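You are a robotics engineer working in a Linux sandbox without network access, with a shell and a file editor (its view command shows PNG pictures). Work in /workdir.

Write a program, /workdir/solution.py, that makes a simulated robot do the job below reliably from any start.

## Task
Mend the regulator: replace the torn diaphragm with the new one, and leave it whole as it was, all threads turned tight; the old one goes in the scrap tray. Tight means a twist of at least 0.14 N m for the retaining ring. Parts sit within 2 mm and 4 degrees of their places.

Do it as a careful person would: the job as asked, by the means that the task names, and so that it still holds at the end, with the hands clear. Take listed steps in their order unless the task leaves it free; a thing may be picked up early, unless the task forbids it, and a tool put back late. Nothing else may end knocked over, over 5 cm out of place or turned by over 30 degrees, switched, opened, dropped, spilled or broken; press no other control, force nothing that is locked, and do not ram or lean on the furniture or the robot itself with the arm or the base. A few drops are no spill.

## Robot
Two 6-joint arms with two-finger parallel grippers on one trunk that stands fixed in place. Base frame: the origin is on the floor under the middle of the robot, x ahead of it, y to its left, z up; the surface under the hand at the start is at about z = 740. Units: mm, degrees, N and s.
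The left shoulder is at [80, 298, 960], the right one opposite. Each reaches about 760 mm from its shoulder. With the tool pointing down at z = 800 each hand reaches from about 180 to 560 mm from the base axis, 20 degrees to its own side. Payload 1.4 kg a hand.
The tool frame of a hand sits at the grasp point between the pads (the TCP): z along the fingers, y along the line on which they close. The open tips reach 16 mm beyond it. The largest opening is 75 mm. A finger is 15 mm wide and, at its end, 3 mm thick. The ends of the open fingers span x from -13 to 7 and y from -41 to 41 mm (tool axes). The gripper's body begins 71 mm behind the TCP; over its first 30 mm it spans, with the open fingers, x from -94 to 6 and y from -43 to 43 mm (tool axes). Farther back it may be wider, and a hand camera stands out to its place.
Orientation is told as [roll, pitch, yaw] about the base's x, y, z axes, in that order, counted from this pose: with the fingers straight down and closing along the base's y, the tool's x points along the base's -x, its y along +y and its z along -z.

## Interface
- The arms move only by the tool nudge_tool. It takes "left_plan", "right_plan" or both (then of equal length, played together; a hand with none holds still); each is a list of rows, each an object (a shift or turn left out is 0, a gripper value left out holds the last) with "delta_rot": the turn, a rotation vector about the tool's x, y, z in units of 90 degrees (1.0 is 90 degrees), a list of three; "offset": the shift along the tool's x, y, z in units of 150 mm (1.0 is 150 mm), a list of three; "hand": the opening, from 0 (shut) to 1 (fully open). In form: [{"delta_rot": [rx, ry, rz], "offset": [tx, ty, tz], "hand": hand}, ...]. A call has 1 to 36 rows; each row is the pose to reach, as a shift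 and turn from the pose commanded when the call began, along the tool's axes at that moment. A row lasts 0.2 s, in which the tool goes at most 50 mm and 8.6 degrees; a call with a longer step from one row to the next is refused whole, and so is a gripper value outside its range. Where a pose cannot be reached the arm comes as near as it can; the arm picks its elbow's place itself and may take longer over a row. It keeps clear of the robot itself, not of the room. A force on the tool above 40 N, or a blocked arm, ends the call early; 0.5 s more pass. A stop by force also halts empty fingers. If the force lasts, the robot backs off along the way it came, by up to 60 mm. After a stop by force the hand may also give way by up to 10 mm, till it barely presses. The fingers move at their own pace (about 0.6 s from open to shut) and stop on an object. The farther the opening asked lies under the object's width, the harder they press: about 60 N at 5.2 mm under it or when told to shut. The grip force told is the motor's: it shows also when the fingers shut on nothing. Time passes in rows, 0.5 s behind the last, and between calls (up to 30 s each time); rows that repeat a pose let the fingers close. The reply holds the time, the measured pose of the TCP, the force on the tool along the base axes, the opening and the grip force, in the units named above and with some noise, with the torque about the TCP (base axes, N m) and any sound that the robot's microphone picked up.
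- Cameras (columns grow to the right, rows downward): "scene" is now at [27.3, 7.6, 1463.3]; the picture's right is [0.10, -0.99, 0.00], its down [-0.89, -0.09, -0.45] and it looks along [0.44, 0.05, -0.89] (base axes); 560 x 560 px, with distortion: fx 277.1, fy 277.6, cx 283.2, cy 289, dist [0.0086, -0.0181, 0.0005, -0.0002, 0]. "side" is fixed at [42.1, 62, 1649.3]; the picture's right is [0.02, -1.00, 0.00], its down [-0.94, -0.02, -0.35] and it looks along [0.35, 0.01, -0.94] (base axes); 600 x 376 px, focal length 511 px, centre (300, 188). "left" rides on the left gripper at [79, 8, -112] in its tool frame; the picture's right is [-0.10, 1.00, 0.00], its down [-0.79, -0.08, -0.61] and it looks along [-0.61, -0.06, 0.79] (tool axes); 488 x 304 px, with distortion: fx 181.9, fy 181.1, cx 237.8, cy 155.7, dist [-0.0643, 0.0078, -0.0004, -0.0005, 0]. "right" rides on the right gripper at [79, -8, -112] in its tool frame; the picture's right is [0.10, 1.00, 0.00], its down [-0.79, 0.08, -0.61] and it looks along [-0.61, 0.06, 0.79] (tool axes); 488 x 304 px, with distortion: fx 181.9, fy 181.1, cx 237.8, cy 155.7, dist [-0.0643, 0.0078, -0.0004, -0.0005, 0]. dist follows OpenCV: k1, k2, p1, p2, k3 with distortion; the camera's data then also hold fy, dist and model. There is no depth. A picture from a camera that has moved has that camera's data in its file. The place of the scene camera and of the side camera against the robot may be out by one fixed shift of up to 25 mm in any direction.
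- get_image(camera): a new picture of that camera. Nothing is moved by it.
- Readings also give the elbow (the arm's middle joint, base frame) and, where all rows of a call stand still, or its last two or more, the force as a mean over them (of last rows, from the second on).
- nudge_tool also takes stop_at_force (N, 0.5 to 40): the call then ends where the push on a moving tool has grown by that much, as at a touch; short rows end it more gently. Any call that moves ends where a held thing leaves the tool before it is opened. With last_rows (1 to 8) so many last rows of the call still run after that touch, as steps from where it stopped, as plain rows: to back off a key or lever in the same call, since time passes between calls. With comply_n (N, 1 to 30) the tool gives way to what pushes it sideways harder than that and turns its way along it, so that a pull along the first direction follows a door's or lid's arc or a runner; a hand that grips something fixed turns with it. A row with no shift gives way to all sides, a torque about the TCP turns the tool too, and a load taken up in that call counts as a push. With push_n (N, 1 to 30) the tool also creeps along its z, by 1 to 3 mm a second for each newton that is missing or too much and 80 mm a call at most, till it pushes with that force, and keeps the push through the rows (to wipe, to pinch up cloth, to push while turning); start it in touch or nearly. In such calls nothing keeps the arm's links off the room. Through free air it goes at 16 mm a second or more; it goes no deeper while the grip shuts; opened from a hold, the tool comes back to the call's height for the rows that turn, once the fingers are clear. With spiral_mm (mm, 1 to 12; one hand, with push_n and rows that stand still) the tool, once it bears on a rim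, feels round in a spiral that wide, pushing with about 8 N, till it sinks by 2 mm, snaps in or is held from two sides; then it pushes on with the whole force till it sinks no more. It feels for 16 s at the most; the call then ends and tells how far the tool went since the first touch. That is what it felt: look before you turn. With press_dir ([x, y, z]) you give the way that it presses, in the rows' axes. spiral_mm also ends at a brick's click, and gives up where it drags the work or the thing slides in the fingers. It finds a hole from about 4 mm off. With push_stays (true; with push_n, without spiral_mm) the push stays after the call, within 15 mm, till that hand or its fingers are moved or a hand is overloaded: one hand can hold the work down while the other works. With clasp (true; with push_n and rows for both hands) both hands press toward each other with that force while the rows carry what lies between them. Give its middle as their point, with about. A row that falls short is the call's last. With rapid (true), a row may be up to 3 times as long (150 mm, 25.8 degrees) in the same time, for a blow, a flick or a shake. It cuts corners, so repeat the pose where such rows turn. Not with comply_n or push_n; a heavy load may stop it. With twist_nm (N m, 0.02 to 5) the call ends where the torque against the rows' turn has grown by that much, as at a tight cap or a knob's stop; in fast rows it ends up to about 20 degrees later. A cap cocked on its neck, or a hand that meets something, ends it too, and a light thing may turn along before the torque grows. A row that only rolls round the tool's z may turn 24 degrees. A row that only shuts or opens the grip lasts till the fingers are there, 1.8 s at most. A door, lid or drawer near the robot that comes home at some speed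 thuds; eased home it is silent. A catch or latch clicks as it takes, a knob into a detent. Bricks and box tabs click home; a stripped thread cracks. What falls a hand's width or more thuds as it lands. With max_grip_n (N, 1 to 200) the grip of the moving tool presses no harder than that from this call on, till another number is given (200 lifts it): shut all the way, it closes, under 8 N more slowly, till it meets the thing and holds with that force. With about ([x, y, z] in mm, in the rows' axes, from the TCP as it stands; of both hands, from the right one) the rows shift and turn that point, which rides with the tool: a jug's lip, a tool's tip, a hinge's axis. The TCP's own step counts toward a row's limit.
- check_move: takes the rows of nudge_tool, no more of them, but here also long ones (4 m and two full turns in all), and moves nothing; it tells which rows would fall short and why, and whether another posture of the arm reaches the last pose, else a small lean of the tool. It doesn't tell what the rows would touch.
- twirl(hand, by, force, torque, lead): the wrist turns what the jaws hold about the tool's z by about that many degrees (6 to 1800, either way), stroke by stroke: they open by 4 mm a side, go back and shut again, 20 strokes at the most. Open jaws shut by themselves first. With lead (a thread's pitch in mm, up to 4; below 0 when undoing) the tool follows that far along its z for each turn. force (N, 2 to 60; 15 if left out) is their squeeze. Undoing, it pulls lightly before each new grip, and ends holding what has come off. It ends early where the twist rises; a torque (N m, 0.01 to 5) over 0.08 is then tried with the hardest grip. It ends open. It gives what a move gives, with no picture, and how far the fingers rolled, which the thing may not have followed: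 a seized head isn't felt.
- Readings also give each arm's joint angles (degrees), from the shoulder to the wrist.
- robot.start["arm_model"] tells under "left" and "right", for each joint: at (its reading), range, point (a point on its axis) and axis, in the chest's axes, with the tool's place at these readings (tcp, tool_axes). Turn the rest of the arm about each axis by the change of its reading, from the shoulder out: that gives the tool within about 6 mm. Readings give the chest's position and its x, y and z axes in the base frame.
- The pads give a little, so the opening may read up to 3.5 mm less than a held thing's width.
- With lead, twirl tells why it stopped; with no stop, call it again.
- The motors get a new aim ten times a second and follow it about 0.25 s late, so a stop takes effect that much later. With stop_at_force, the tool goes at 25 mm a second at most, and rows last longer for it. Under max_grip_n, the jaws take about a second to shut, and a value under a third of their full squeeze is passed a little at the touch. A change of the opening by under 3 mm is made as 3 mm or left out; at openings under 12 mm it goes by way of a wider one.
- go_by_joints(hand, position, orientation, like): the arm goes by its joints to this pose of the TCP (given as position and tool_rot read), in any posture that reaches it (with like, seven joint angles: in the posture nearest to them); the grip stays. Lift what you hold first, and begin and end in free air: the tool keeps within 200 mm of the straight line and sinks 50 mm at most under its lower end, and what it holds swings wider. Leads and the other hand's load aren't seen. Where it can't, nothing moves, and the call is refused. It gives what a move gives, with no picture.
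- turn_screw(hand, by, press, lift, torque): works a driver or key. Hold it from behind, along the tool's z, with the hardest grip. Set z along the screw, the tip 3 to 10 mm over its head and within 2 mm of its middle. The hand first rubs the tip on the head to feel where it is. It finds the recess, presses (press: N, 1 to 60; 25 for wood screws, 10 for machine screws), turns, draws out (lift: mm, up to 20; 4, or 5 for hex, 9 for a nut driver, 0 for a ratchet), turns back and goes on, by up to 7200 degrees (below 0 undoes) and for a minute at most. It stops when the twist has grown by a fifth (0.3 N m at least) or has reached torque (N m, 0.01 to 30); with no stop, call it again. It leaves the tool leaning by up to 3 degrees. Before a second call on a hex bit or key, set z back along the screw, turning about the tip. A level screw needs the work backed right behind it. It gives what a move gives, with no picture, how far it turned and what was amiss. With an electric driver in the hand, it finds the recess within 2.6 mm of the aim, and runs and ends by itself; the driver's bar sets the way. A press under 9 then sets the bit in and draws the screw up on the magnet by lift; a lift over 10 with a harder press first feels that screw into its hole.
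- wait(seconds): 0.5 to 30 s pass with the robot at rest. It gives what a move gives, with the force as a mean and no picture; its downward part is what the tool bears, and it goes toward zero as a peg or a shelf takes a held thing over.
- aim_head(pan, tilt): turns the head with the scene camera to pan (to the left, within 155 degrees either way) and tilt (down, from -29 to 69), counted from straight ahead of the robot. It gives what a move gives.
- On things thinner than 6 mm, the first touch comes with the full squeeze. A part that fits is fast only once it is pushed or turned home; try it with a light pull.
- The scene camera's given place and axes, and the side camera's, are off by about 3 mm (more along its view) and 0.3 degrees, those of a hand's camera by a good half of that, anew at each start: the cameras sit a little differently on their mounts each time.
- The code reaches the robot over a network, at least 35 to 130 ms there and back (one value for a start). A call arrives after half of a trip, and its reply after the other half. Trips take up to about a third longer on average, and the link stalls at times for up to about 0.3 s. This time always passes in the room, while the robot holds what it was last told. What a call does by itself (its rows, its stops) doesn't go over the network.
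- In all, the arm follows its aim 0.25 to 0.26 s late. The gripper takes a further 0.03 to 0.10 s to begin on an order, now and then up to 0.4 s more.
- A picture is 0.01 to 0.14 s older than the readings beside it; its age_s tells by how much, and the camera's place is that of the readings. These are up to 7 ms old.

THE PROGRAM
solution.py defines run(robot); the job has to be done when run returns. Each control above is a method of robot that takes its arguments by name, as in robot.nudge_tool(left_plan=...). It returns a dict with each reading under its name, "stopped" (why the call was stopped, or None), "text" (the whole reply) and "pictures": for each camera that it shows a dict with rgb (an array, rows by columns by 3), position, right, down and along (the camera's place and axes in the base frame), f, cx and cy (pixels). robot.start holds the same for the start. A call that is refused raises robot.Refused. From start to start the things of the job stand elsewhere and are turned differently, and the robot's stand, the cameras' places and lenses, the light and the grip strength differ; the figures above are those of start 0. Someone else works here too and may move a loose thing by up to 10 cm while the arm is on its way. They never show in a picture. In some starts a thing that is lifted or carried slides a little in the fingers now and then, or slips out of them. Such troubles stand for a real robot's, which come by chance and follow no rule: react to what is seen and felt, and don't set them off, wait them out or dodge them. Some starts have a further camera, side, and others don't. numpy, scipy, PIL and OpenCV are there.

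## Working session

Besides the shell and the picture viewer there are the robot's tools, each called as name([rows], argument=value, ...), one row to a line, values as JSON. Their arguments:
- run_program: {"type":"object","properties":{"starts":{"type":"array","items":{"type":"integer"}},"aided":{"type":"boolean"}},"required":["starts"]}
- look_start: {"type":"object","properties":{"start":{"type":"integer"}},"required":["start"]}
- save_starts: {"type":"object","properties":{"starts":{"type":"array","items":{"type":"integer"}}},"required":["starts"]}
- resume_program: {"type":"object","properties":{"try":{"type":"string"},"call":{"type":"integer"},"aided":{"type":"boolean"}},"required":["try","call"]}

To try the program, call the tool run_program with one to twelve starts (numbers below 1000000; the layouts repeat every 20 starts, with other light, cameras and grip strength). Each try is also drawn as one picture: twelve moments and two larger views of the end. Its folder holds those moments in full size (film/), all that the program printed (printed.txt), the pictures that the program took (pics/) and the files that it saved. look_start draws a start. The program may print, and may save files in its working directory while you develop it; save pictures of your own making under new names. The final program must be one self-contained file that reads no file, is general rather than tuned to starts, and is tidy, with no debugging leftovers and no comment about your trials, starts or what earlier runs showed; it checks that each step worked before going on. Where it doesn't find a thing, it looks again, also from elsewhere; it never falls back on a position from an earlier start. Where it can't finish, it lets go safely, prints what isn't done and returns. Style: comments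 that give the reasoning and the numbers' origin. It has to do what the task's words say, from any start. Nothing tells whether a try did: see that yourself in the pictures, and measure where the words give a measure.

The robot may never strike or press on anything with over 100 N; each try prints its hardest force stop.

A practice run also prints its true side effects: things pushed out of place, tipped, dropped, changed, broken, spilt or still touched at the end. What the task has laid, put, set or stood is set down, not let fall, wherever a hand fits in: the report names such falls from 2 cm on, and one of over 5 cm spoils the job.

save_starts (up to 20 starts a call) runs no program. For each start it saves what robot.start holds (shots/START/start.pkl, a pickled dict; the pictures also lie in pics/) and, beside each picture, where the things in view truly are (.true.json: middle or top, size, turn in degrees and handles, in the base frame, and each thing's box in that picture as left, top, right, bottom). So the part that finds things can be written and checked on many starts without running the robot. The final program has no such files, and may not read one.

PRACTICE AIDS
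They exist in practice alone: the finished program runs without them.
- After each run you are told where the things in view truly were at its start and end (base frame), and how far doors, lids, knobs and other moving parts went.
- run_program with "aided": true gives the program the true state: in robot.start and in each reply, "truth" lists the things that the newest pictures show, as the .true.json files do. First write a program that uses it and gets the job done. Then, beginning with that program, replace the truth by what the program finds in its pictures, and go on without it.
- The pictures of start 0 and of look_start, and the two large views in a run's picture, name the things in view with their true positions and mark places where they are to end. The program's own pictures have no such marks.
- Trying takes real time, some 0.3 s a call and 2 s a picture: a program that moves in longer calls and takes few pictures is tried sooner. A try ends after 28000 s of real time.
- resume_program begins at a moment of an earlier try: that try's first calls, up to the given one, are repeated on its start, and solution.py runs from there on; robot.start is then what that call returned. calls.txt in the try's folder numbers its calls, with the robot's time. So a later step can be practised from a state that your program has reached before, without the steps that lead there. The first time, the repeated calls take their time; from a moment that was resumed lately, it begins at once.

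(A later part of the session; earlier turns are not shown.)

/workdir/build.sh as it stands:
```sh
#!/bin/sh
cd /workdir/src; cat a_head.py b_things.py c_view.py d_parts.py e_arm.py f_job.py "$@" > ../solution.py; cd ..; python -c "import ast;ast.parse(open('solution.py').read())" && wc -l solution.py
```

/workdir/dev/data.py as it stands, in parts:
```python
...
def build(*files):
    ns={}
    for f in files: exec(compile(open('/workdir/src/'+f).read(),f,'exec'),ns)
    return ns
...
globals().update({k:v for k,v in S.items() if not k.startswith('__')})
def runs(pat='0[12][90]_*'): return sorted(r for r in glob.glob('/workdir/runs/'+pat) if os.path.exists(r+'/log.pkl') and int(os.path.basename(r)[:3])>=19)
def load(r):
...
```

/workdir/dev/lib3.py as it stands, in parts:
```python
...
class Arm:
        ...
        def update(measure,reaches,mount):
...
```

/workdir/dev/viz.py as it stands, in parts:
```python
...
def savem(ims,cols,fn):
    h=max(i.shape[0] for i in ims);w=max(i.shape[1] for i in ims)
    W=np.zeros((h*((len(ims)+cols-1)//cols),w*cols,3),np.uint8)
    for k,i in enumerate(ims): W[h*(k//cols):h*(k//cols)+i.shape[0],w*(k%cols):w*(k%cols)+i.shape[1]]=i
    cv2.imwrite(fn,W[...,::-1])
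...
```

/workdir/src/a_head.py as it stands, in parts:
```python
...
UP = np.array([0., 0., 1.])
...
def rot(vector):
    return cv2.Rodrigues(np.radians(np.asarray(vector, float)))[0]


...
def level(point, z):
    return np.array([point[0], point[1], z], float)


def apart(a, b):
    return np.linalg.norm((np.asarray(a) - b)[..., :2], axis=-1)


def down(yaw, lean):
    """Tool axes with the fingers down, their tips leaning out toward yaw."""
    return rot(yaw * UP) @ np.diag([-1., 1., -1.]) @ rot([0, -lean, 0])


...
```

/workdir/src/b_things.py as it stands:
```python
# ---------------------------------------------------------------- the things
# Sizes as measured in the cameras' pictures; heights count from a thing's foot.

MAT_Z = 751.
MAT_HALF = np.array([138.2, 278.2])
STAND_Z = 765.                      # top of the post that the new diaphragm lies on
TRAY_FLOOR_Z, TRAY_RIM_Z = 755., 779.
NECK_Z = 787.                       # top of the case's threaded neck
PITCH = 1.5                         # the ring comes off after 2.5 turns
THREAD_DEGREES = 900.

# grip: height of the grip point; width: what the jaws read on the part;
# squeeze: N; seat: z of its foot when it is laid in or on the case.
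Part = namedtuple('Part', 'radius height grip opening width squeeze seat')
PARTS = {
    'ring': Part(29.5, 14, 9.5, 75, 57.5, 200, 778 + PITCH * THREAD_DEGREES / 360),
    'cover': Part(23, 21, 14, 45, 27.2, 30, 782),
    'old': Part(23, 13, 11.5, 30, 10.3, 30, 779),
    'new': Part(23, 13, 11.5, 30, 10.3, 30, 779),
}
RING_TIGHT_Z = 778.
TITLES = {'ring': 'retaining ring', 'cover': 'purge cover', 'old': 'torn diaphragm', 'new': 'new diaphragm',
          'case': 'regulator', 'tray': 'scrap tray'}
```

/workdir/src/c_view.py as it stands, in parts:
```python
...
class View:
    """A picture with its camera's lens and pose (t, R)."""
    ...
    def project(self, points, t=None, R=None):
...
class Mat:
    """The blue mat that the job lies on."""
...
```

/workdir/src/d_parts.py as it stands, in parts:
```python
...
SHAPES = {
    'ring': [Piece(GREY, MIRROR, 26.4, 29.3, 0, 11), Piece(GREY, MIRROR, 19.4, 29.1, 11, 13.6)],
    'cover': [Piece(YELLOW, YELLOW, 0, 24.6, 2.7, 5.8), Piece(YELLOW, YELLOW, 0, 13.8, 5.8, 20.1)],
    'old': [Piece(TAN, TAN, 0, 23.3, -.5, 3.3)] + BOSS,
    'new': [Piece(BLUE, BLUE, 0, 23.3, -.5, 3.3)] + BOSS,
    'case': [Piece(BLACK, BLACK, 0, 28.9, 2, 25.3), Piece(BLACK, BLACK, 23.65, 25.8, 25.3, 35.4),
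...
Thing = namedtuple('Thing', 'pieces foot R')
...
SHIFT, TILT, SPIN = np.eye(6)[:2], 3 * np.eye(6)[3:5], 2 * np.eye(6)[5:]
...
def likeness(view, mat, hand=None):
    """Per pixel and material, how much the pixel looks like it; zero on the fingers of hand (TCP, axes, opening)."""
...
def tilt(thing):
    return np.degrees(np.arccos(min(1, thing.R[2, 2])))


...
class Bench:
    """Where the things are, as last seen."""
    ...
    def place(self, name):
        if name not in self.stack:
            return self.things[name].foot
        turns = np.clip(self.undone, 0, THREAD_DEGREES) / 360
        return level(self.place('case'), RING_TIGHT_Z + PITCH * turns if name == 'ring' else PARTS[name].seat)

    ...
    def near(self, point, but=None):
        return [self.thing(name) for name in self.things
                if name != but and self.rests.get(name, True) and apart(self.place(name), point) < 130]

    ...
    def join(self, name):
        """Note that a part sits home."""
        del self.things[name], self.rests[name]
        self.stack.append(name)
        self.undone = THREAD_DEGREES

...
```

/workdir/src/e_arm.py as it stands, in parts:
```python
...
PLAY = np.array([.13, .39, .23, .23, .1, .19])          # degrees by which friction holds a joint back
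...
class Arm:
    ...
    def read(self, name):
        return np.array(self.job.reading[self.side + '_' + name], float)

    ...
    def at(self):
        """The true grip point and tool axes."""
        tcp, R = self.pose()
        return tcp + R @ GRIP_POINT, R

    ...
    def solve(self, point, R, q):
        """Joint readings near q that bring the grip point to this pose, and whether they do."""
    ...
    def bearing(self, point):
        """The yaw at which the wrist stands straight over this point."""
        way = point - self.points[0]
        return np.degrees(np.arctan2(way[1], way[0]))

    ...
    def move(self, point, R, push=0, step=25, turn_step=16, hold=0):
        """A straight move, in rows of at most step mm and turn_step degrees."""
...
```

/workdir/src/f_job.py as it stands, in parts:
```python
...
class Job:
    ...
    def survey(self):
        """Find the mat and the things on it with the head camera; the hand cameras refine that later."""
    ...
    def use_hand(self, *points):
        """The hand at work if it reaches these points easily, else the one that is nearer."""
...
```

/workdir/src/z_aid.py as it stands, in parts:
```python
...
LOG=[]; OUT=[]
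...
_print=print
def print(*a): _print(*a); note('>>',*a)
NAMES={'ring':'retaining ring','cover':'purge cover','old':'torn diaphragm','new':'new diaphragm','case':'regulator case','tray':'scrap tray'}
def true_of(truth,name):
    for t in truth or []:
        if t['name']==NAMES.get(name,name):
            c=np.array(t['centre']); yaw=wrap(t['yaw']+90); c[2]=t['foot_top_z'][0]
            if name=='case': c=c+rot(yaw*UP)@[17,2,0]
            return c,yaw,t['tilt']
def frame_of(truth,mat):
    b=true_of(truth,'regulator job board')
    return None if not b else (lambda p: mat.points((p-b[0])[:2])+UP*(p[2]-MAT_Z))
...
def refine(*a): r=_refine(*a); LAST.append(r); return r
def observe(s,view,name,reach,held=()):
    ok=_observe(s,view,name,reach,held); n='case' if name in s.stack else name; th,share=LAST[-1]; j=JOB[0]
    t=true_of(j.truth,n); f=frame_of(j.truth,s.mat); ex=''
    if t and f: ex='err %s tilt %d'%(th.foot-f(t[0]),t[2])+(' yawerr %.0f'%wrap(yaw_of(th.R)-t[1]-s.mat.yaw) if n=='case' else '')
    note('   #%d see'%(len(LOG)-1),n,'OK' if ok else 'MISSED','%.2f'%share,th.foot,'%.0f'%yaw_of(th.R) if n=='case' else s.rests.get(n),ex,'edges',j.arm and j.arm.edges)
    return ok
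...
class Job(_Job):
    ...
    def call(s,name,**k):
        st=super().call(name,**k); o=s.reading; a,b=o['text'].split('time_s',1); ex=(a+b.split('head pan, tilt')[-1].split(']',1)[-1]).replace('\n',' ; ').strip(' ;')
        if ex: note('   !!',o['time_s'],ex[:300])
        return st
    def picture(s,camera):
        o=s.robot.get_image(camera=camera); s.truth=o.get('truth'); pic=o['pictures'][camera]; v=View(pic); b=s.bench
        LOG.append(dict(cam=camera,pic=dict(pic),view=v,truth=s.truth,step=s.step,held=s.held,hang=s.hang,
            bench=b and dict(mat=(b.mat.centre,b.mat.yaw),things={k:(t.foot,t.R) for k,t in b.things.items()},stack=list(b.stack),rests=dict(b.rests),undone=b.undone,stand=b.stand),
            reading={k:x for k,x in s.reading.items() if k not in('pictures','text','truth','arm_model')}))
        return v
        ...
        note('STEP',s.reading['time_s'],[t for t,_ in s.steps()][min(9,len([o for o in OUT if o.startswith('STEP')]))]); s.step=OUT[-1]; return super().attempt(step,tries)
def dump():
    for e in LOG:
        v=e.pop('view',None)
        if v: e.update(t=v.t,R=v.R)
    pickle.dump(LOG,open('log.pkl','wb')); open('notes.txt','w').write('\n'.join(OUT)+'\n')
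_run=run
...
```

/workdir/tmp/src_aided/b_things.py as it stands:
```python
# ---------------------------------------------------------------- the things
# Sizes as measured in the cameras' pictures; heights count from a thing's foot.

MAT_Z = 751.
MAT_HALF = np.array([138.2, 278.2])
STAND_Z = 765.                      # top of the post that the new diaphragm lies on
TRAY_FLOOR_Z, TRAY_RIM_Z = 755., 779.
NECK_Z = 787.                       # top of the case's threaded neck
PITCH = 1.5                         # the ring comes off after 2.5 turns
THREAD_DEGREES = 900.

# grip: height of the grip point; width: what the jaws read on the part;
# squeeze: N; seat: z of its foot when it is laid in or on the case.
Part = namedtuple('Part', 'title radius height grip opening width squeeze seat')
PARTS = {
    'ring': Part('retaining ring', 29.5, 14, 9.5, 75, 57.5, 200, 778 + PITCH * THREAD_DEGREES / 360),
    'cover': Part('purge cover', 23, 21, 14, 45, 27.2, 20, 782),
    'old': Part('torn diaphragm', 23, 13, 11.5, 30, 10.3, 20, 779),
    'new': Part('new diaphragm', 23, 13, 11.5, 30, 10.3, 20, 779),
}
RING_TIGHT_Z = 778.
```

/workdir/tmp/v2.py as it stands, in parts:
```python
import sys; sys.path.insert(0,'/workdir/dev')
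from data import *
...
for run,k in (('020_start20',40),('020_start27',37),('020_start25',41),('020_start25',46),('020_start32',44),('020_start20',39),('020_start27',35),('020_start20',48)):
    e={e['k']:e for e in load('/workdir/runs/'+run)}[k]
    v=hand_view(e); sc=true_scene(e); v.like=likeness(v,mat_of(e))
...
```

```bash
cd /workdir; for s in 23 30 32; do echo == $s; ls runs/022_start$s | tr '\n' ' '; grep -E "TRIAL|SITS" runs/022_start$s/notes.txt | cut -c1-150 | sed 's/array//g'; done; grep settle runs/022_start23/notes.txt | head -24 | cut -c1-200
```

```text
== 23
calls.txt film film.png log.pkl notes.txt pics printed.txt solution.py   SITS new True off 0.3 tilt 7.1 true (([ 0.9,  1.2, 28. ]), 0)
TRIAL new inj [ 0.7  1.3 -0.1] total [-0.4  2.2 -0.7] ok True true (([ 0.9,  1.2, 28. ]), 0) #42
  SITS new True off 0.4 tilt 6.4 true (([-0.5,  0.8, 28. ]), 0)
TRIAL new inj [-3.4 -1.1  0.8] total [-4.5 -1.   0.4] ok True true (([-0.5,  0.8, 28. ]), 0) #52
  SITS new True off 0.2 tilt 5.8 true (([-0.2,  0. , 28. ]), 0)
TRIAL new inj [ 1.2 -1.2  0.3] total [ 0.9 -0.9  0.1] ok True true (([-0.2,  0. , 28. ]), 0) #62
  SITS new True off 0.6 tilt 4.8 true (([-1. ,  0.8, 28. ]), 0)
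TRIAL new inj [ 1.8 -1.8 -1.8] total [-0.1 -0.8 -2.1] ok True true (([-1. ,  0.8, 28. ]), 0) #72
  SITS new True off 0.5 tilt 7.5 true (([-0.1,  0.3, 28. ]), 0)
TRIAL new inj [-2.7 -0.2 -0.4] total [-3.2 -0.3 -0.6] ok True true (([-0.1,  0.3, 28. ]), 0) #82
  SITS new True off 0.5 tilt 6.9 true (([-0.5, -0.5, 28. ]), 0)
TRIAL new inj [ 0.1  0.1 -0.3] total [-1.8 -1.2  0.3] ok True true (([-0.5, -0.5, 28. ]), 0) #92
  SITS new True off 0.5 tilt 6.2 true (([-0.2,  1.1, 28. ]), 0)
TRIAL new inj [ 1.7  1.2 -0.5] total [ 0.6  0.7 -0.7] ok True true (([-0.2,  1.1, 28. ]), 0) #102
  SITS new True off 0.4 tilt 7.4 true (([ 0.4,  0.4, 28. ]), 0)
TRIAL new inj [-0.4  0.5 -0.9] total [-0.6  0.8 -1.6] ok True true (([ 0.4,  0.4, 28. ]), 0) #112
  SITS new True off 0.6 tilt 5.8 true (([-0.5,  0.3, 28. ]), 0)
TRIAL new inj [-2.8 -0.5 -0.4] total [-2.8 -0.6 -1. ] ok True true (([-0.5,  0.3, 28. ]), 0) #122
  SITS new True off 0.6 tilt 5.4 true (([ 0.7,  0.1, 28. ]), 0)
  SITS cover False off 12.4 tilt 2.4 true (([ 5.7, -2.9, 34. ]), 10)
TRIAL cover inj [ 0.7  1.3 -0.1] total [ 1.4  0.8 -0. ] ok False true (([ 5.7, -2.9, 34. ]), 10) #138
  SITS cover True off 0.4 tilt 1.5 true (([ 0.4, -0.4, 31. ]), 0)
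TRIAL cover inj [-3.4 -1.1  0.8] total [-2.7 -1.3  0.4] ok True true (([ 0.4, -0.4, 31. ]), 0) #151
  SITS cover True off 0.3 tilt 2.7 true (([-0.6,  0.6, 31. ]), 0)
TRIAL cover inj [ 1.2 -1.2  0.3] total [ 1.8 -1.3 -0.7] ok True true (([-0.6,  0.6, 31. ]), 0) #161
TRIAL cover inj [ 1.8 -1.8 -1.8] total [ 2.2 -1.9 -1.8] ok False true (([ 34.9, -39.1,  -6. ]), 39) #170
TRIAL cover inj [-2.7 -0.2 -0.4] total None ok False true (([ 34.9, -39.1,  -6. ]), 39) #172
TRIAL cover inj [ 0.1  0.1 -0.3] total [-13.4  -0.2 -10.8] ok False true (([-9.2,  9. , 37. ]), 53) #176
TRIAL cover inj [ 1.7  1.2 -0.5] total [ 2.   0.8 -1.2] ok False true (([10.6, -4.8, 34. ]), 12) #183
TRIAL cover inj [-0.4  0.5 -0.9] total None ok False true (([10.6, -4.8, 34. ]), 12) #190
TRIAL cover inj [-2.8 -0.5 -0.4] total None ok False true (([10.6, -4.8, 34. ]), 12) #197
== 30
calls.txt film film.png log.pkl notes.txt pics printed.txt solution.py   SITS new True off 0.8 tilt 9.0 true (([ 0.4,  0.9, 28. ]), 0)
TRIAL new inj [ 3.2  2.4 -0.3] total [ 1.3  3.7 -0.5] ok True true (([ 0.4,  0.9, 28. ]), 0) #42
  SITS new False off 3.4 tilt 15.1 true (([ 0.4,  1.7, 22. ]), 21)
TRIAL new inj [-3.3  0.6  0.5] total [-4.   1.4 -0.4] ok False true (([ 0.4,  1.7, 22. ]), 21) #52
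  SITS new True off 0.5 tilt 8.8 true (([-0.3,  0.5, 28. ]), 0)
TRIAL new inj [-1.7 -0.7  0.9] total [-2.2 -3.9  1. ] ok True true (([-0.3,  0.5, 28. ]), 0) #64
  SITS new True off 0.8 tilt 8.0 true (([-0.9, -0.1, 28. ]), 0)
TRIAL new inj [-3.9  1.5 -0.3] total [-3.7 -2.2 -0.4] ok True true (([-0.9, -0.1, 28. ]), 0) #74
  SITS new True off 0.5 tilt 10.0 true (([-0.9, -0.7, 28. ]), 0)
TRIAL new inj [-1.8  1.3 -0.3] total [-4.1 -0.3  0.3] ok True true (([-0.9, -0.7, 28. ]), 0) #84
  SITS new False off 3.4 tilt 15.4 true (([ 0.1, -0.7, 16. ]), 31)
TRIAL new inj [ 3.5  1.6 -0.9] total [ 2.6  1.3 -1.3] ok False true (([ 0.1, -0.7, 16. ]), 31) #94
  SITS new True off 0.6 tilt 9.1 true (([-0.1, -0.1, 28. ]), 0)
TRIAL new inj [ 2.1 -0.7 -1.9] total [ 1.7 -0.9 -1.7] ok True true (([-0.1, -0.1, 28. ]), 0) #106
  SITS new True off 0.5 tilt 9.1 true (([-1.2, -0.1, 28. ]), 0)
TRIAL new inj [-1.4 -0.2 -0.4] total [-1.7 -0.1  0.2] ok True true (([-1.2, -0.1, 28. ]), 0) #116
  SITS new True off 0.5 tilt 9.0 true (([ 0.1, -0.1, 28. ]), 0)
TRIAL new inj [-1.2 -0.3  1. ] total [-1.4 -1.1  1. ] ok True true (([ 0.1, -0.1, 28. ]), 0) #126
  SITS new True off 0.6 tilt 9.3 true (([-0.6, -0.1, 28. ]), 0)
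  SITS cover False off 11.5 tilt 3.4 true (([ 5.4,  1.9, 36. ]), 10)
TRIAL cover inj [ 3.2  2.4 -0.3] total [2.8 2.5 1. ] ok False true (([ 5.4,  1.9, 36. ]), 10) #142
TRIAL cover inj [-3.3  0.6  0.5] total None ok False true (([12.4,  8.9, 32. ]), 14) #169
TRIAL cover inj [-1.7 -0.7  0.9] total None ok False true (([14.8,  7. , 32. ]), 14) #173
TRIAL cover inj [-3.9  1.5 -0.3] total None ok False true (([16.3,  8.9, 31. ]), 14) #180
TRIAL cover inj [-1.8  1.3 -0.3] total None ok False true (([47.2, 49.9,  0. ]), 180) #184
TRIAL cover inj [ 3.5  1.6 -0.9] total None ok False true (([47.2, 47.9,  0. ]), 180) #186
TRIAL cover inj [ 2.1 -0.7 -1.9] total None ok False true (([44.2, 47.9,  0. ]), 180) #188
TRIAL cover inj [-1.4 -0.2 -0.4] total None ok False true (([ 58.2, 105.9, -26. ]), 125) #191
TRIAL cover inj [-1.2 -0.3  1. ] total None ok False true (([ 58.2, 105.9, -26. ]), 125) #194
== 32
calls.txt film film.png pics printed.txt solution.py    settle [ 0.2  2.  -1.4] [-0.2  0.5 -2.3] [-0.1  0.8 -2.7] [ 0.   0.8 -2.5] [-0.1  0.8 -2.6] then [-0.1  0.9 -2.7] [-0.2  0.8 -2.6]
   settle [-0.7  0.3  2.3] [-0.9 -0.2 -0. ] [-1.4 -0.1 -2.8] [-1.2 -0.  -2.6] [-0.3 -0.  -1.8] then [-0.2 -0.8 -1.5] [-0.1 -0.8 -1.5]
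   settle [-0.4  1.2  0.4] [-0.5  1.2  0.5] [-1.   1.  -0.2] [-0.8 -0.3 -2.3] [ 0.6 -2.  -0.3] then [ 0.6 -2.1 -0.2] [ 0.6 -2.1 -0.2]
   settle [-0.5  0.3  1.9] [-0.4  0.3  1.7] [-0.4  0.7 -0.7] then [-0.2  0.3 -0.4] [-0.2  0.3 -0.5]
   settle [-1.2 -1.4 -0.3] [-1.2 -1.5 -0.2] [-1.3 -0.2 -0.8] [-0.8  0.1 -0.8] then [-1.1 -0.3 -0.9] [-1.1 -0.2 -0.9]
   settle [-0.2 -0.1  0. ] then [-0.3 -0.2  0.2] [-0.3 -0.2  0.2]
   settle [-1.3 -0.5  0.5] [-1.3 -0.2 -0.4] [-1.1 -0.  -1.1] [-0.8 -0.8 -1.8] [ 0.1  0.  -1.9] then [-0.1 -0.3 -1.7] [-0.1 -0.3 -1.7]
   settle [-0.7  0.5  0.4] [-0.8 -0.  -2. ] [ 0.2 -0.4 -1.2] then [ 0.2 -0.5 -1.2] [ 0.2 -0.5 -1.2]
   settle [-0.8 -0.2 -0.6] then [-1.9 -0.2 -1.5] [-1.9 -0.1 -1.5]
   settle [0.4 0.4 0.4] then [0.3 0.3 0.1] [0.3 0.3 0.1]
   settle [ 0.3 -0.7  0.5] then [ 0.3 -0.6  0.5] [ 0.3 -0.6  0.5]
   settle [ 1.3 -0.2  0.3] [ 1.1 -0.  -0.2] [-0.4  1.  -0.5] [-0.4  1.1 -0.5] [-0.5  0.9 -0.5] then [-0.4  0.9 -0.5] [-0.5  0.9 -0.4]
   settle [-1.   0.   0.7] [-1.1  0.5 -0.1] [-0.3 -0.2 -0.7] then [-0.2  0.1 -0.7] [-0.2  0.  -0.8]
   settle [-0.9  0.2  0.4] [-1.1  0.7 -1.3] [-1.1  0.5 -1.2] [-0.6 -0.1 -0.6] then [-0.6 -0.1 -0.6] [-0.5 -0.1 -0.6]
   settle [ 1.3 -1.3  0.6] [ 1.2 -1.   0.2] [-0.1  1.   0.3] [-0.8  0.6  0.5] [-0.9  0.6  0.5] then [-0.9  0.6  0.5] [-0.9  0.6  0.6]
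   settle [-0.2  0.6 -1. ] then [-0.3  0.6 -0.9] [-0.3  0.6 -1. ]
   settle [-0.2  0.8  0.2] then [-0.8  0.2 -0.2] [-0.8  0.3 -0.2]
   settle [-0.4 -1.  -0.1] [ 0.2 -0.2  0.3] then [ 0.2 -0.2  0.4] [ 0.1 -0.2  0.4]
   settle [-0.4  0.7 -0. ] then [-0.4  0.7 -0. ] [-0.4  0.8 -0.1]
   settle [ 0.5  1.2 -0.1] [-0.   0.7  0.2] then [-0.   0.8  0.2] [-0.   0.8  0.1]
   settle [-0.7 -0.7 -0. ] [-0.4 -0.1 -0.1] then [-0.4 -0.2 -0.1] [-0.4 -0.2 -0. ]
   settle [0.1 0.9 0.2] [0.1 0.9 0.3] [-0.3  1.1 -1.3] [-0.1  0.8 -1.7] [-0.5  0.3 -2. ] then [-0.4  0.3 -1.8] [-0.4  0.2 -1.8]
   settle [-0.4  0.1  0.1] then [-0.4  0.2  0. ] [-0.4  0.2  0. ]
   settle [1.2 0.7 0.4] [-0.8 -0.7 -0.4] [-0.8 -0.7 -0.4] [-0.3 -0.3  0.5] then [-0.2 -0.2  0.4] [-0.2 -0.2  0.4]grep: runs/022_start32/notes.txt: No such file or directory
```

```bash
cd /workdir; cat > dev/d2.py <<'E'
import pickle,glob,sys,numpy as np,cv2,os,time
sys.path.insert(0,'/workdir/dev')
from viz import savem
np.set_printoptions(precision=2,suppress=True,linewidth=200)
for f in ('a_head.py','b_things.py','c_view.py','d_parts.py'): exec(compile(open('/workdir/src/'+f).read(),f,'exec'))
_a=open('/workdir/src/z_aid.py').read(); exec(_a[_a.index('NAMES='):_a.index('JOB=[]')])
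def load(r):
    L=pickle.load(open('/workdir/runs/'+r+'/log.pkl','rb'))
    for k,e in enumerate(L): e['k']=k; e['run']=r
    return L
def bench_of(e):
    d=e['bench']; b=Bench(Mat(*d['mat'])); b.things={k:Thing(SHAPES[k],*x) for k,x in d['things'].items()}
    b.stack=list(d['stack']); b.rests=dict(d['rests']); b.undone=d['undone']; b.stand=d['stand']; return b
def view_of(e,like=True):
    v=View(e['pic']); v.t,v.R=e['t'],e['R']
    if like: v.like=likeness(v,Mat(*e['bench']['mat']),e.get('hand'))
    return v
def truth_of(e,name):
    t=true_of(e['truth'],name); f=frame_of(e['truth'],Mat(*e['bench']['mat']))
    return t and f and (f(t[0]),t[1],t[2])
def crop(v,p,half=50,sc=4,gamma=.7):
    u=v.project(p); l,t=int(u[0])-half,int(u[1])-half
    im=cv2.copyMakeBorder(v.rgb,400,400,400,400,0)
    l,t=int(np.clip(l,-390,v.rgb.shape[1]+200)),int(np.clip(t,-390,v.rgb.shape[0]+200))
    im=(255*(im[t+400:t+400+2*half,l+400:l+400+2*half]/255)**gamma).astype(np.uint8)
    return cv2.resize(im,None,fx=sc,fy=sc,interpolation=cv2.INTER_CUBIC),(l,t)
def label(im,s): cv2.putText(im,s,(3,14),0,.45,(255,0,255),1,cv2.LINE_AA); return im
def sheet(items,cols=5,half=50,sc=3,fn='/workdir/tmp/a.png'):
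    ims=[]; cache={}
    for r,k,n in items:
        e=cache.setdefault(r,None) or cache.__setitem__(r,load(r)) or cache[r]; e=cache[r][k]; v=view_of(e,False)
        t=truth_of(e,n) if e['truth'] else None; p=t[0] if t else bench_of(e).place(n)
        ims.append(label(crop(v,p+8*UP,half,sc)[0],'%s #%d %s'%(r[9:],k,t and 'z%.0f tilt %d'%(t[0][2],t[2]))))
    savem(ims,cols,fn)
E
cat > tmp/v3.py <<'E'
import sys; sys.path.insert(0,'/workdir/dev')
from d2 import *
sheet([('022_start30',k,'cover') for k in (140,142,144,169,180,183,184,186,188,191)]+[('022_start23',k,'cover') for k in (136,138,168,170,172,176,183,190)]+[('022_start30',52,'new'),('022_start30',94,'new')])
E
python tmp/v3.py; sed -n '/#135 /,/#140 /p' runs/022_start23/notes.txt | cut -c1-170;  sed -n '/#168 /,/#176 /p' runs/022_start23/notes.txt | cut -c1-170
```

```text
   #135 held cover [ 4.1  0.8 13.6] slid 0.9 tilt 1.5 share 0.88 False err [-0.7  1.   0.6] tilt 1
   #135 see case OK 0.89 [427.5  46.2 751. ] 40 err [-0.   1.4  0. ] tilt 0 yawerr -2 edges 142
   #136 held cover [ 4.1  1.5 13.6] slid 1.6 tilt 0.0 share 0.89 False err [-0.1  1.5 -0.1] tilt 0
   #136 see case OK 0.73 [427.7  45.5 751. ] 39 err [0.2 0.6 0. ] tilt 0 yawerr -3 edges 140
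   settle [-0.6  0.1 -0.1] then [-0.7  0.3 -0.6] [-0.7  0.3 -0.6]
  push 1       t727 left [431.5  42.4 806. ] aim [ 1.3 -1.2  4.8] yaw -34 F [-1.3  1.2  4.7] Tz 0.00 w 26.8 26.5
  push 1       t729 left [431.3  43.  806.9] aim [ 6.5 -4.3  5.7] yaw -34 F [ 1.  -1.2  2.5] Tz -0.03 w 26.8 26.8
  push 1       t730 left [432.2  40.9 805. ] aim [ 5.4 -4.9  7. ] yaw -35 F [-2.8  2.5  2.9] Tz 0.01 w 26.8 26.2
  push 3       t732 left [434.1  41.1 804. ] aim [ 5.2 -3.4  7.9] yaw -35 F [-0.7  0.5  4.8] Tz 0.03 w 26.8 26.7
   #137 see cover OK 0.94 [437.5  39.4 782. ] neck err [ 4.3 -2.7 -3. ] tilt 10 edges 148
   #138 see case OK 0.84 [427.5  46.2 751. ] 42 err [-0.   1.4  0. ] tilt 0 yawerr -1 edges 148
   #138 see cover OK 0.94 [437.7  39.4 782. ] neck err [ 4.6 -2.7 -3. ] tilt 10 edges 148
  SITS cover False off 12.4 tilt 2.4 true (array([ 5.7, -2.9, 34. ]), 10)
>> Trouble: the purge cover does not lie as it should.
TRIAL cover inj [ 0.7  1.3 -0.1] total [ 1.4  0.8 -0. ] ok False true (array([ 5.7, -2.9, 34. ]), 10) #138
STEP 736.7 set the ring on the neck
STEP 742.1 set the ring on the neck
   #139 see cover OK 0.95 [437.2  39.4 782. ] neck err [ 4.1 -2.7 -3. ] tilt 10 edges 145
   #140 see cover OK 0.96 [438.2  38.4 782. ] neck err [ 5.1 -3.7 -3. ] tilt 10 edges 140
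   #168 held cover [ 2.2  1.  12.8] slid 1.4 tilt 0.0 share 0.88 False err [-1.1  1.6  0.3] tilt 0
   #168 see case OK 0.63 [426.2  48.  751. ] 43 err [-0.6  1.5  0. ] tilt 0 yawerr -2 edges 141
   #169 held cover [ 1.8 -0.  12.6] slid 0.5 tilt 0.0 share 0.89 False err [-0.6  0.9  0. ] tilt 0
   #169 see case OK 0.75 [426.5  47.  751. ] 43 err [-0.3  0.5  0. ] tilt 0 yawerr -2 edges 141
   settle [-0.9  3.  -0.3] [-1.2  3.  -0.7] [-0.7  3.1 -0.6] [-1.5  2.2 -0.5] [-1.2  1.2  0.2] then [-1.1  1.   0.6] [-1.1  0.9  0.6]
  push 1       t928 left [428.   43.9 803.8] aim [ 0.3 -0.1  5.9] yaw -34 F [-1.1  1.7  5.7] Tz 0.04 w 27.0 26.0
  push 1       t930 left [427.8  44.1 804.2] aim [ 5.5 -3.6  6.3] yaw -34 F [0.2 0.5 2.6] Tz -0.03 w 27.0 26.3
  push 1       t932 left [428.7  43.7 802.7] aim [ 4.8 -2.8  7.8] yaw -35 F [-3.5  2.9  4.5] Tz 0.01 w 27.0 26.0
  push 3       t933 left [429.3  42.5 802. ] aim [ 3.3 -2.7  9.1] yaw -35 F [-2.3  2.2  5.9] Tz -0.04 w 27.0 26.8
   #170 see cover OK 0.74 [470.    3.4 751. ] mat err [ 6.8 -3.7  6. ] tilt 39 edges 148
>> Trouble: the purge cover does not lie as it should.
TRIAL cover inj [ 1.8 -1.8 -1.8] total [ 2.2 -1.9 -1.8] ok False true (array([ 34.9, -39.1,  -6. ]), 39) #170
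STEP 938.0 set the ring on the neck
STEP 942.4 set the ring on the neck
STEP 942.4 set the ring on the neck
   #171 see cover OK 0.80 [469.    3.6 751. ] mat err [ 5.8 -3.4  6. ] tilt 39 edges 83
   #172 see cover OK 0.80 [470.    3.1 751. ] mat err [ 6.8 -3.9  6. ] tilt 39 edges 78
   settle [-0.9  0.2  0.4] [-0.5 -0.3 -1. ] then [-0.4 -0.3 -1. ] [-0.5 -0.4 -1. ]
>> Trouble: the fingers get no proper hold of the purge cover.
TRIAL cover inj [-2.7 -0.2 -0.4] total None ok False true (array([ 34.9, -39.1,  -6. ]), 39) #172
STEP 954.1 set the ring on the neck
STEP 960.0 set the ring on the neck
STEP 960.0 set the ring on the neck
   #173 see cover OK 0.79 [468.    2.6 751. ] mat err [ 5.8 -2.4  7. ] tilt 39 edges 84
   #174 see cover OK 0.80 [468.5   1.4 751. ] mat err [ 6.3 -3.7  7. ] tilt 39 edges 78
   settle [-0.5  0.2  0.1] then [-0.4  0.2  0.5] [-0.4  0.1  0.4]
  grasp cover  t970 left [469.8  -0.3 765.8] aim [ 1.3 -1.7  0.8] yaw -36 F [ 3.6 -2.   0.4] Tz -0.03 w 26.5 26.5
   #175 held cover [ 1.9 -1.  11.9] slid 4.1 tilt 24.7 share 0.60 True err [ 9.9 -6.3 11.6] tilt 53
   #175 see case OK 0.84 [426.2  47.  751. ] 37 err [-0.1  1.9  0. ] tilt 0 yawerr -1 edges 144
   #176 held cover [ 1.1 -0.7 11.4] slid 5.1 tilt 25.5 share 0.60 True err [10.8 -6.2 10.5] tilt 53
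```

View /workdir/tmp/a.png

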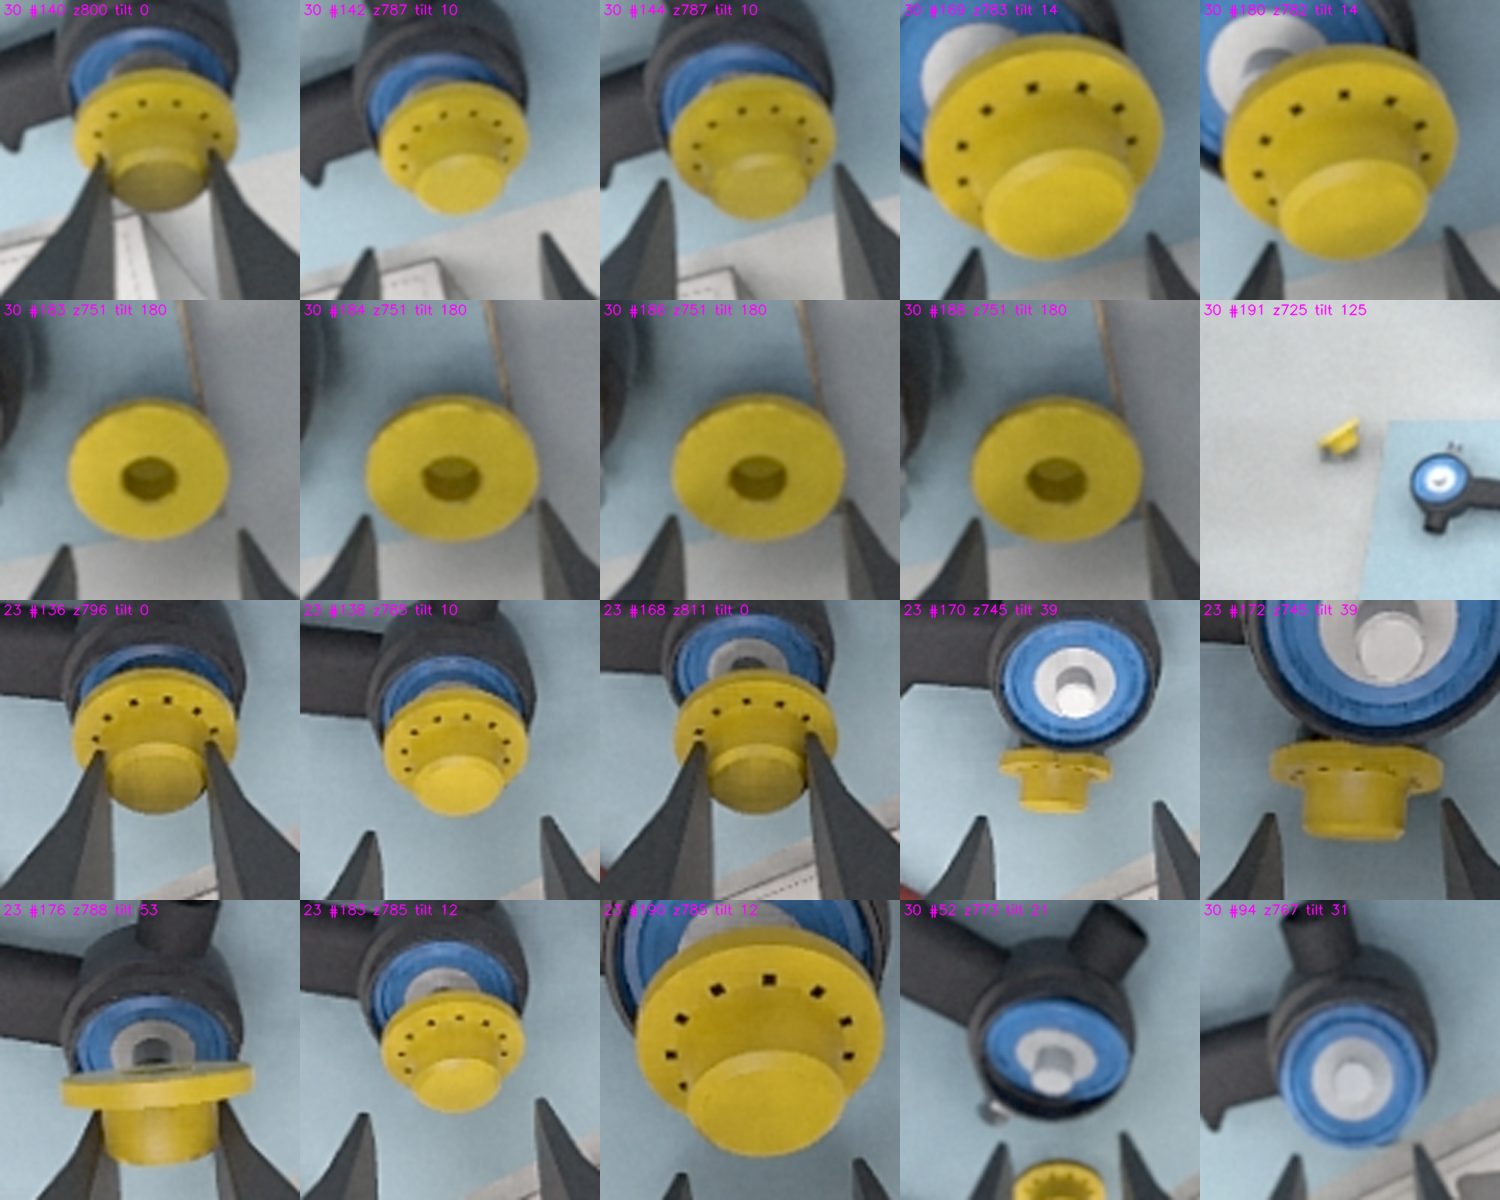

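```bash
cd /workdir; python - <<'E'
s=open('src/z_aid.py').read()
s=s.replace("""    def picture(s,camera):
""","""    def picture(s,camera):
        tidy()
""").replace("""def dump():
    for e in LOG:
        v=e.pop('view',None)
        if v: e.update(t=v.t,R=v.R)
""","""def tidy():
    for e in LOG[-2:]:
        v=e.pop('view',None)
        if v: e.update(t=v.t,R=v.R)
    open('notes.txt','w').write('\\n'.join(OUT)+'\\n')
def dump():
    tidy()
""")
open('src/z_aid.py','w').write(s)
E
for s in 23 30; do grep "held new" runs/022_start$s/notes.txt | sed 's/.*slid//' | awk '{printf "%s/%s/%s ", $1,$3,$NF}'; echo; grep "push 3" runs/022_start$s/notes.txt | grep -E " (78[6-9]|79.|80.)\.[0-9 ]\] aim" | sed 's/.*aim \[//; s/\].*//' | awk '{printf "%s ", $3}'; echo; done
cat > tmp/free.py <<'E'
import sys; sys.path.insert(0,'/workdir/dev')
from d2 import *
out=[]
for r in sys.argv[2:]:
  for e in load(r)[2:]:
    if e['cam']=='scene' or 'hand' not in e or e['held']: continue
    b=bench_of(e); v=None
    for n in b.rests:
        t=truth_of(e,n)
        if not t or apart(t[0],e['hand'][0])>30 or t[2]>90: continue
        if t[2]<2 and e['k']%3: continue
        v=v or view_of(e)
        mid=frame_of(e['truth'],b.mat)(np.array([x for x in e['truth'] if x['name']==NAMES[n]][0]['centre']))
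        b.observe(v,'case',10) if apart(t[0],b.place('case'))<70 else 0
        if not b.observe(v,n,110): print('missed',r,e['k'],n,t); continue
        th=b.things[n]; others=b.near(th.foot,but=n); s=(th.foot-v.t)/np.linalg.norm(th.foot-v.t)
        t0=time.time(); g=[Thing(th.pieces,th.foot-s*d,rot(a)) for d in (0,8,16) for a in ([0,0,0],[20,0,0],[-20,0,0],[0,20,0],[0,-20,0])]
        fr,sh=refine(v,g,others,np.r_[SHIFT,TILT,[np.r_[2*s,0,0,0]]])
        h=PARTS[n].height/2
        out.append(dict(r=r,k=e['k'],n=n,rest=b.rests[n],tt=t[2],reg=th.foot+h*UP-mid,free=fr.foot+h*fr.R[:,2]-mid,dz=fr.foot[2]-th.foot[2],tilt=tilt(fr),t=time.time()-t0))
pickle.dump(out,open('tmp/free%s.pkl'%sys.argv[1],'wb'))
E
cat > tmp/free2.py <<'E'
import pickle,numpy as np,collections
np.set_printoptions(precision=1,suppress=True,linewidth=200)
out=sum((pickle.load(open('tmp/free%d.pkl'%k,'rb')) for k in(0,1)),[]); G=collections.defaultdict(list)
for o in out:
    if o['tt']<2: G[o['n'],o['rest']].append(np.r_[o['dz'],o['tilt'],o['free']])
    elif o['k']%2==0: print(o['r'][9:],o['k'],o['n'],o['rest'],'true tilt',o['tt'],'reg',o['reg'],'free',o['free'],'dz %.1f tilt %.0f'%(o['dz'],o['tilt']))
for k,g in G.items(): g=np.array(g); print(k,len(g),g.mean(0),g.std(0),abs(g).max(0))
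print(np.mean([o['t'] for o in out]))
E
(python tmp/free.py 0 022_start23 021_start25 & python tmp/free.py 1 022_start30 021_start28; wait); python tmp/free2.py
```

```text
0.8/3.0/0 0.4/3.7/0 0.0/3.0/0 0.7/1.5/1 0.7/2.2/0 1.0/8.2/0 0.0/2.2/0 0.2/1.5/0 1.1/3.0/0 1.7/2.2/0 1.7/1.5/0 1.1/3.7/1 1.8/1.5/0 1.2/2.2/0 1.8/3.0/0 0.6/3.0/0 0.7/1.5/0 1.8/3.0/0 1.0/3.0/0 0.8/2.2/0 1.2/4.5/0 0.5/1.5/0 0.6/3.0/0 1.1/3.0/0 0.6/3.0/0 0.2/1.5/0 1.5/4.5/0 1.2/1.5/0 1.1/3.0/0 
0.3 0.1 0. 1.4 0.4 0.1 -0.2 0.9 0.2 0.2 7.9 -0.6 7.8 9.1 8.1 
1.5/5.2/0 1.5/3.0/0 0.5/4.5/0 0.6/6.0/0 0.8/3.0/0 3.4/16.5/20 1.3/22.5/21 1.2/6.0/0 1.0/1.5/1 0.8/0.7/0 0.4/6.0/1 1.0/0.0/0 1.1/3.0/0 0.2/3.0/0 0.5/0.0/1 0.7/1.5/1 0.7/3.0/0 0.5/0.0/0 0.6/1.5/0 4.8/1.5/4 4.3/6.7/3 1.0/1.5/1 0.7/3.7/0 0.0/3.7/0 0.7/5.2/0 1.2/3.7/0 1.0/2.2/0 1.0/4.5/0 0.4/1.5/1 0.9/3.7/0 1.0/4.5/0 0.6/3.7/1 0.4/3.7/0 
0.6 7. 5.6 -0.2 -0.2 7.3 1.5 -0.1 -1.4 -0.7 6.4 
23 138 cover neck true tilt 10 reg [ 4.6 -2.7 -8.5] free [-0.1  1.  -0.1] dz 8.4 tilt 8
23 140 cover neck true tilt 10 reg [ 5.1 -4.2 -8.5] free [ 0.6 -0.1 -1.3] dz 7.3 tilt 8
23 172 cover mat true tilt 39 reg [  6.8  -3.9 -11.5] free [-2.5 11.6 -4.3] dz 10.8 tilt 49
23 174 cover mat true tilt 39 reg [  6.3  -3.7 -11.5] free [-0.1  0.2 -0.7] dz 12.4 tilt 32
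23 216 cover mat true tilt 13 reg [ 32.  -22.1 -38.5] free [-4.3  6.4 -7.1] dz 34.9 tilt 48
23 218 cover mat true tilt 13 reg [ 31.2 -22.6 -38.5] free [-5.3  6.8 -5.9] dz 35.8 tilt 46
23 220 cover mat true tilt 13 reg [ 31.2 -22.3 -38.5] free [ 2.  -0.6 -3.1] dz 35.5 tilt 8
30 52 new neck true tilt 21 reg [ 1.4 -1.4 -3.5] free [-2.6  3.1  5.2] dz 9.1 tilt 20
30 54 new neck true tilt 21 reg [ 2.1 -3.4 -3.5] free [-2.5  1.1  3.9] dz 7.8 tilt 19
30 94 new neck true tilt 31 reg [ 3.2 -2.3 -4.5] free [-2.7  1.8  6.8] dz 11.6 tilt 19
30 96 new neck true tilt 31 reg [ 3.2 -2.8 -4.5] free [-2.3  1.4  5.3] dz 10.1 tilt 18
30 142 cover neck true tilt 10 reg [ 5.9 -2.  -8.5] free [ 0.5  1.2 -1. ] dz 7.6 tilt 7
30 144 cover neck true tilt 10 reg [ 6.1 -1.5 -8.5] free [ 2.   0.6 -2.7] dz 5.8 tilt 7
30 158 cover mat true tilt 14 reg [ 37.2 -11.9 -38.5] free [-7.   1.4 -7.3] dz 34.9 tilt 50
30 160 cover mat true tilt 14 reg [ 38.1 -12.7 -38.5] free [-6.6  2.3 -6.9] dz 34.9 tilt 47
30 162 cover mat true tilt 14 reg [ 38.1 -12.6 -38.5] free [-6.9  2.2 -6.9] dz 35.0 tilt 48
30 164 cover mat true tilt 14 reg [ 33.8 -10.8 -38.5] free [-5.2  0.2 -8.9] dz 32.2 tilt 42
30 168 cover mat true tilt 14 reg [ 38.4 -13.5 -38.5] free [-6.3  1.7 -7.6] dz 34.3 tilt 48
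30 172 cover mat true tilt 14 reg [ 38.1 -12.3 -38.5] free [-5.7  0.5 -8. ] dz 33.7 tilt 46
('ring', 'mat') 4 [-3.9  2.   2.8 -0.7 -3.9] [1.6 0.4 1.5 1.3 1.6] [5.2 2.4 4.5 1.8 5.2]
('old', 'tray') 3 [-2.   0.8  1.2 -0.1 -1.5] [0.3 0.6 0.1 0.2 0.3] [2.4 1.5 1.4 0.5 1.9]
('new', 'neck') 15 [ 4.1  4.2 -2.2  1.9  4.6] [0.6 1.1 0.6 0.5 0.6] [4.9 6.9 3.4 2.9 5.4]
('new', 'mat') 18 [ 2.6  1.2 -1.4  1.   3.1] [1.4 0.5 0.8 0.9 1.4] [5.1 2.3 2.9 2.  5.6]
('cover', 'neck') 4 [ 1.2  1.7 -0.2  0.9  1.7] [0.7 0.7 0.4 0.5 0.7] [2.4 2.7 0.6 1.6 2.9]
('cover', 'mat') 5 [-2.9  1.4  1.7 -2.4 -2.4] [0.5 0.5 0.7 1.  0.5] [3.3 2.1 2.9 4.1 2.8]
('ring', 'neck') 2 [ 1.2  1.7 -0.6  1.2  0.9] [0.4 1.7 0.  0.9 0.4] [1.6 3.4 0.6 2.2 1.3]
0.15019512176513672
```

```bash
cd /workdir; cat > src/z_settle.py <<'E'


def settle(s,point,R,flip,n=7,within=.8,step=8,thr=.08):
    ms=[]
    for _ in range(n):
        s.move(point,R,step=step); miss=s.at()[0]-point; ms.append(miss)
        if np.hypot(*miss[:2])<within and abs(miss[2])<1.5*within: break
        e=s.aim-s.solve(*s.at(),s.q)[0]
        if flip>0: s.lead=np.clip(s.lead+flip*PLAY*np.sign(e)*(abs(e)>thr*np.array([1,1,1.5,3,3,5])),-PLAY,PLAY)
        if flip<0: s.lead=np.clip(s.lead-flip*e,-PLAY,PLAY)
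    s.job.call('wait',seconds=.5); return len(ms),ms[0],s.at()[0]-point
def run(robot):
    j=Job(robot); j.survey(); c=j.bench.place('case'); j.use_hand(c); a=j.arm; rng=np.random.default_rng(0); res={}
    for k in range(100):
        flip=(0,1,2,-2,-4)[k%5]
        if k%5==0: p=level(c,825)+rng.uniform(-1,1,3)*[30,60,0]; R=down(a.bearing(p)+rng.choice([0,0,80,-80]),13); p0=p+rng.uniform(-1,1,3)*[40,60,0]+30*UP
        a.move(p0,R); a.move(p+16*UP,R); res.setdefault(flip,[]).append(settle(a,p,R,flip))
    for f,r in res.items():
        e=np.array([x[2] for x in r]); e0=np.array([x[1] for x in r]); h=np.hypot(e[:,0],e[:,1])
        _print(f,'n %.1f'%np.mean([x[0] for x in r]),'first xy %.2f z %.2f'%(np.sqrt((e0[:,:2]**2).sum(1).mean()),np.sqrt((e0[:,2]**2).mean())),'final xy %.2f max %.1f z %.2f %.2f max %.1f'%(np.sqrt((h**2).mean()),h.max(),e[:,2].mean(),e[:,2].std(),abs(e[:,2]).max()))
E
./build.sh z_aid.py z_settle.py
```

```text
1281 solution.py
```

run_program(starts=[25,32], aided=true)

```text
start 25: the program crashed; ended at 62 s after 60 calls; force stops 0; side effects: none; picture: runs/023_start25/film.png
truly, at the start (base frame, mm): new diaphragm middle [425.0, 155.0, 771.0], turned 90.0 degrees; purge cover middle [480.0, 20.0, 792.0], turned -90.0 degrees; retaining ring middle [480.0, 20.0, 785.0], turned -90.0 degrees; scrap top [510.0, -175.0, 755.0], turned -90.0 degrees; regulator case middle [463.0, 18.0, 769.0], turned -90.0 degrees; regulator job board middle [455.0, 20.0, 752.0], turned -90.0 degrees; scrap tray middle [510.0, -175.0, 765.0], turned -90.0 degrees
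truly, at the end (base frame, mm): new diaphragm middle [425.0, 155.0, 771.0], turned 90.0 degrees; purge cover middle [480.0, 20.0, 792.0], turned -90.0 degrees; retaining ring middle [480.0, 20.0, 785.0], turned -90.0 degrees; scrap top [510.0, -175.0, 755.0], turned -90.0 degrees; regulator case middle [463.0, 18.0, 769.0], turned -90.0 degrees; regulator job board middle [455.0, 20.0, 752.0], turned -90.0 degrees; scrap tray middle [510.0, -175.0, 765.0], turned -90.0 degrees; regulator leaflet middle [748.0, 33.0, 873.0], turned -90.0 degrees; blue hose middle [602.0, -405.0, 744.0]; red hose middle [602.0, -523.0, 744.0]; blue hose plug middle [708.0, -373.0, 747.0], turned -90.0 degrees
Traceback (most recent call last):
  File "solution.py", line 1278, in run
    a.move(p0,R); a.move(p+16*UP,R); res.setdefault(flip,[]).append(settle(a,p,R,flip))
    ~~~~~~^^^^^^
  File "solution.py", line 677, in move
    self.follow(path[first:first + 32], hold)
    ~~~~~~~~~~~^^^^^^^^^^^^^^^^^^^^^^^^^^^^^^
  File "solution.py", line 643, in follow
    raise Trouble('the %s hand does not reach' % self.side)
<run_path>.Trouble: the left hand does not reach

start 32: the program ran to its end; ended at 596 s after 576 calls; force stops 0; side effects: none; picture: runs/023_start32/film.png
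truly, at the start (base frame, mm): new diaphragm middle [275.0, 155.0, 771.0], turned 90.0 degrees; purge cover middle [330.0, 20.0, 792.0], turned -90.0 degrees; retaining ring middle [330.0, 20.0, 785.0], turned -90.0 degrees; scrap top [360.0, -175.0, 755.0], turned -90.0 degrees; regulator case middle [313.0, 18.0, 769.0], turned -90.0 degrees; scrap tray middle [360.0, -175.0, 765.0], turned -90.0 degrees; regulator job board middle [305.0, 20.0, 752.0], turned -90.0 degrees; regulator leaflet middle [600.0, 11.0, 873.0], turned -92.0 degrees
truly, at the end (base frame, mm): new diaphragm middle [275.0, 155.0, 771.0], turned 90.0 degrees; purge cover middle [330.0, 20.0, 792.0], turned -90.0 degrees; retaining ring middle [330.0, 20.0, 785.0], turned -90.0 degrees; scrap top [360.0, -175.0, 755.0], turned -90.0 degrees; regulator case middle [313.0, 18.0, 769.0], turned -90.0 degrees; regulator job board middle [305.0, 20.0, 752.0], turned -90.0 degrees; scrap tray middle [360.0, -175.0, 765.0], turned -90.0 degrees; blue hose middle [452.0, -405.0, 744.0]; regulator leaflet middle [600.0, 11.0, 873.0], turned -92.0 degrees; red hose middle [452.0, -523.0, 744.0]; blue hose plug middle [557.0, -373.0, 747.0], turned -90.0 degrees; blue hose plug middle [557.0, -437.0, 747.0], turned -90.0 degrees; red hose plug middle [557.0, -491.0, 747.0], turned -90.0 degrees; red hose plug middle [557.0, -555.0, 747.0], turned -90.0 degrees
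0 n 3.2 first xy 1.25 z 0.55 final xy 0.61 max 1.2 z -0.30 0.80 max 1.7
1 n 2.1 first xy 0.91 z 0.84 final xy 0.62 max 1.9 z -0.23 0.93 max 2.9
2 n 3.0 first xy 1.03 z 0.57 final xy 0.66 max 1.3 z -0.02 0.72 max 1.5
-2 n 2.6 first xy 1.15 z 0.79 final xy 0.52 max 1.0 z -0.29 0.59 max 1.4
-4 n 2.1 first xy 1.07 z 0.71 final xy 0.60 max 1.4 z -0.31 0.57 max 1.2
```

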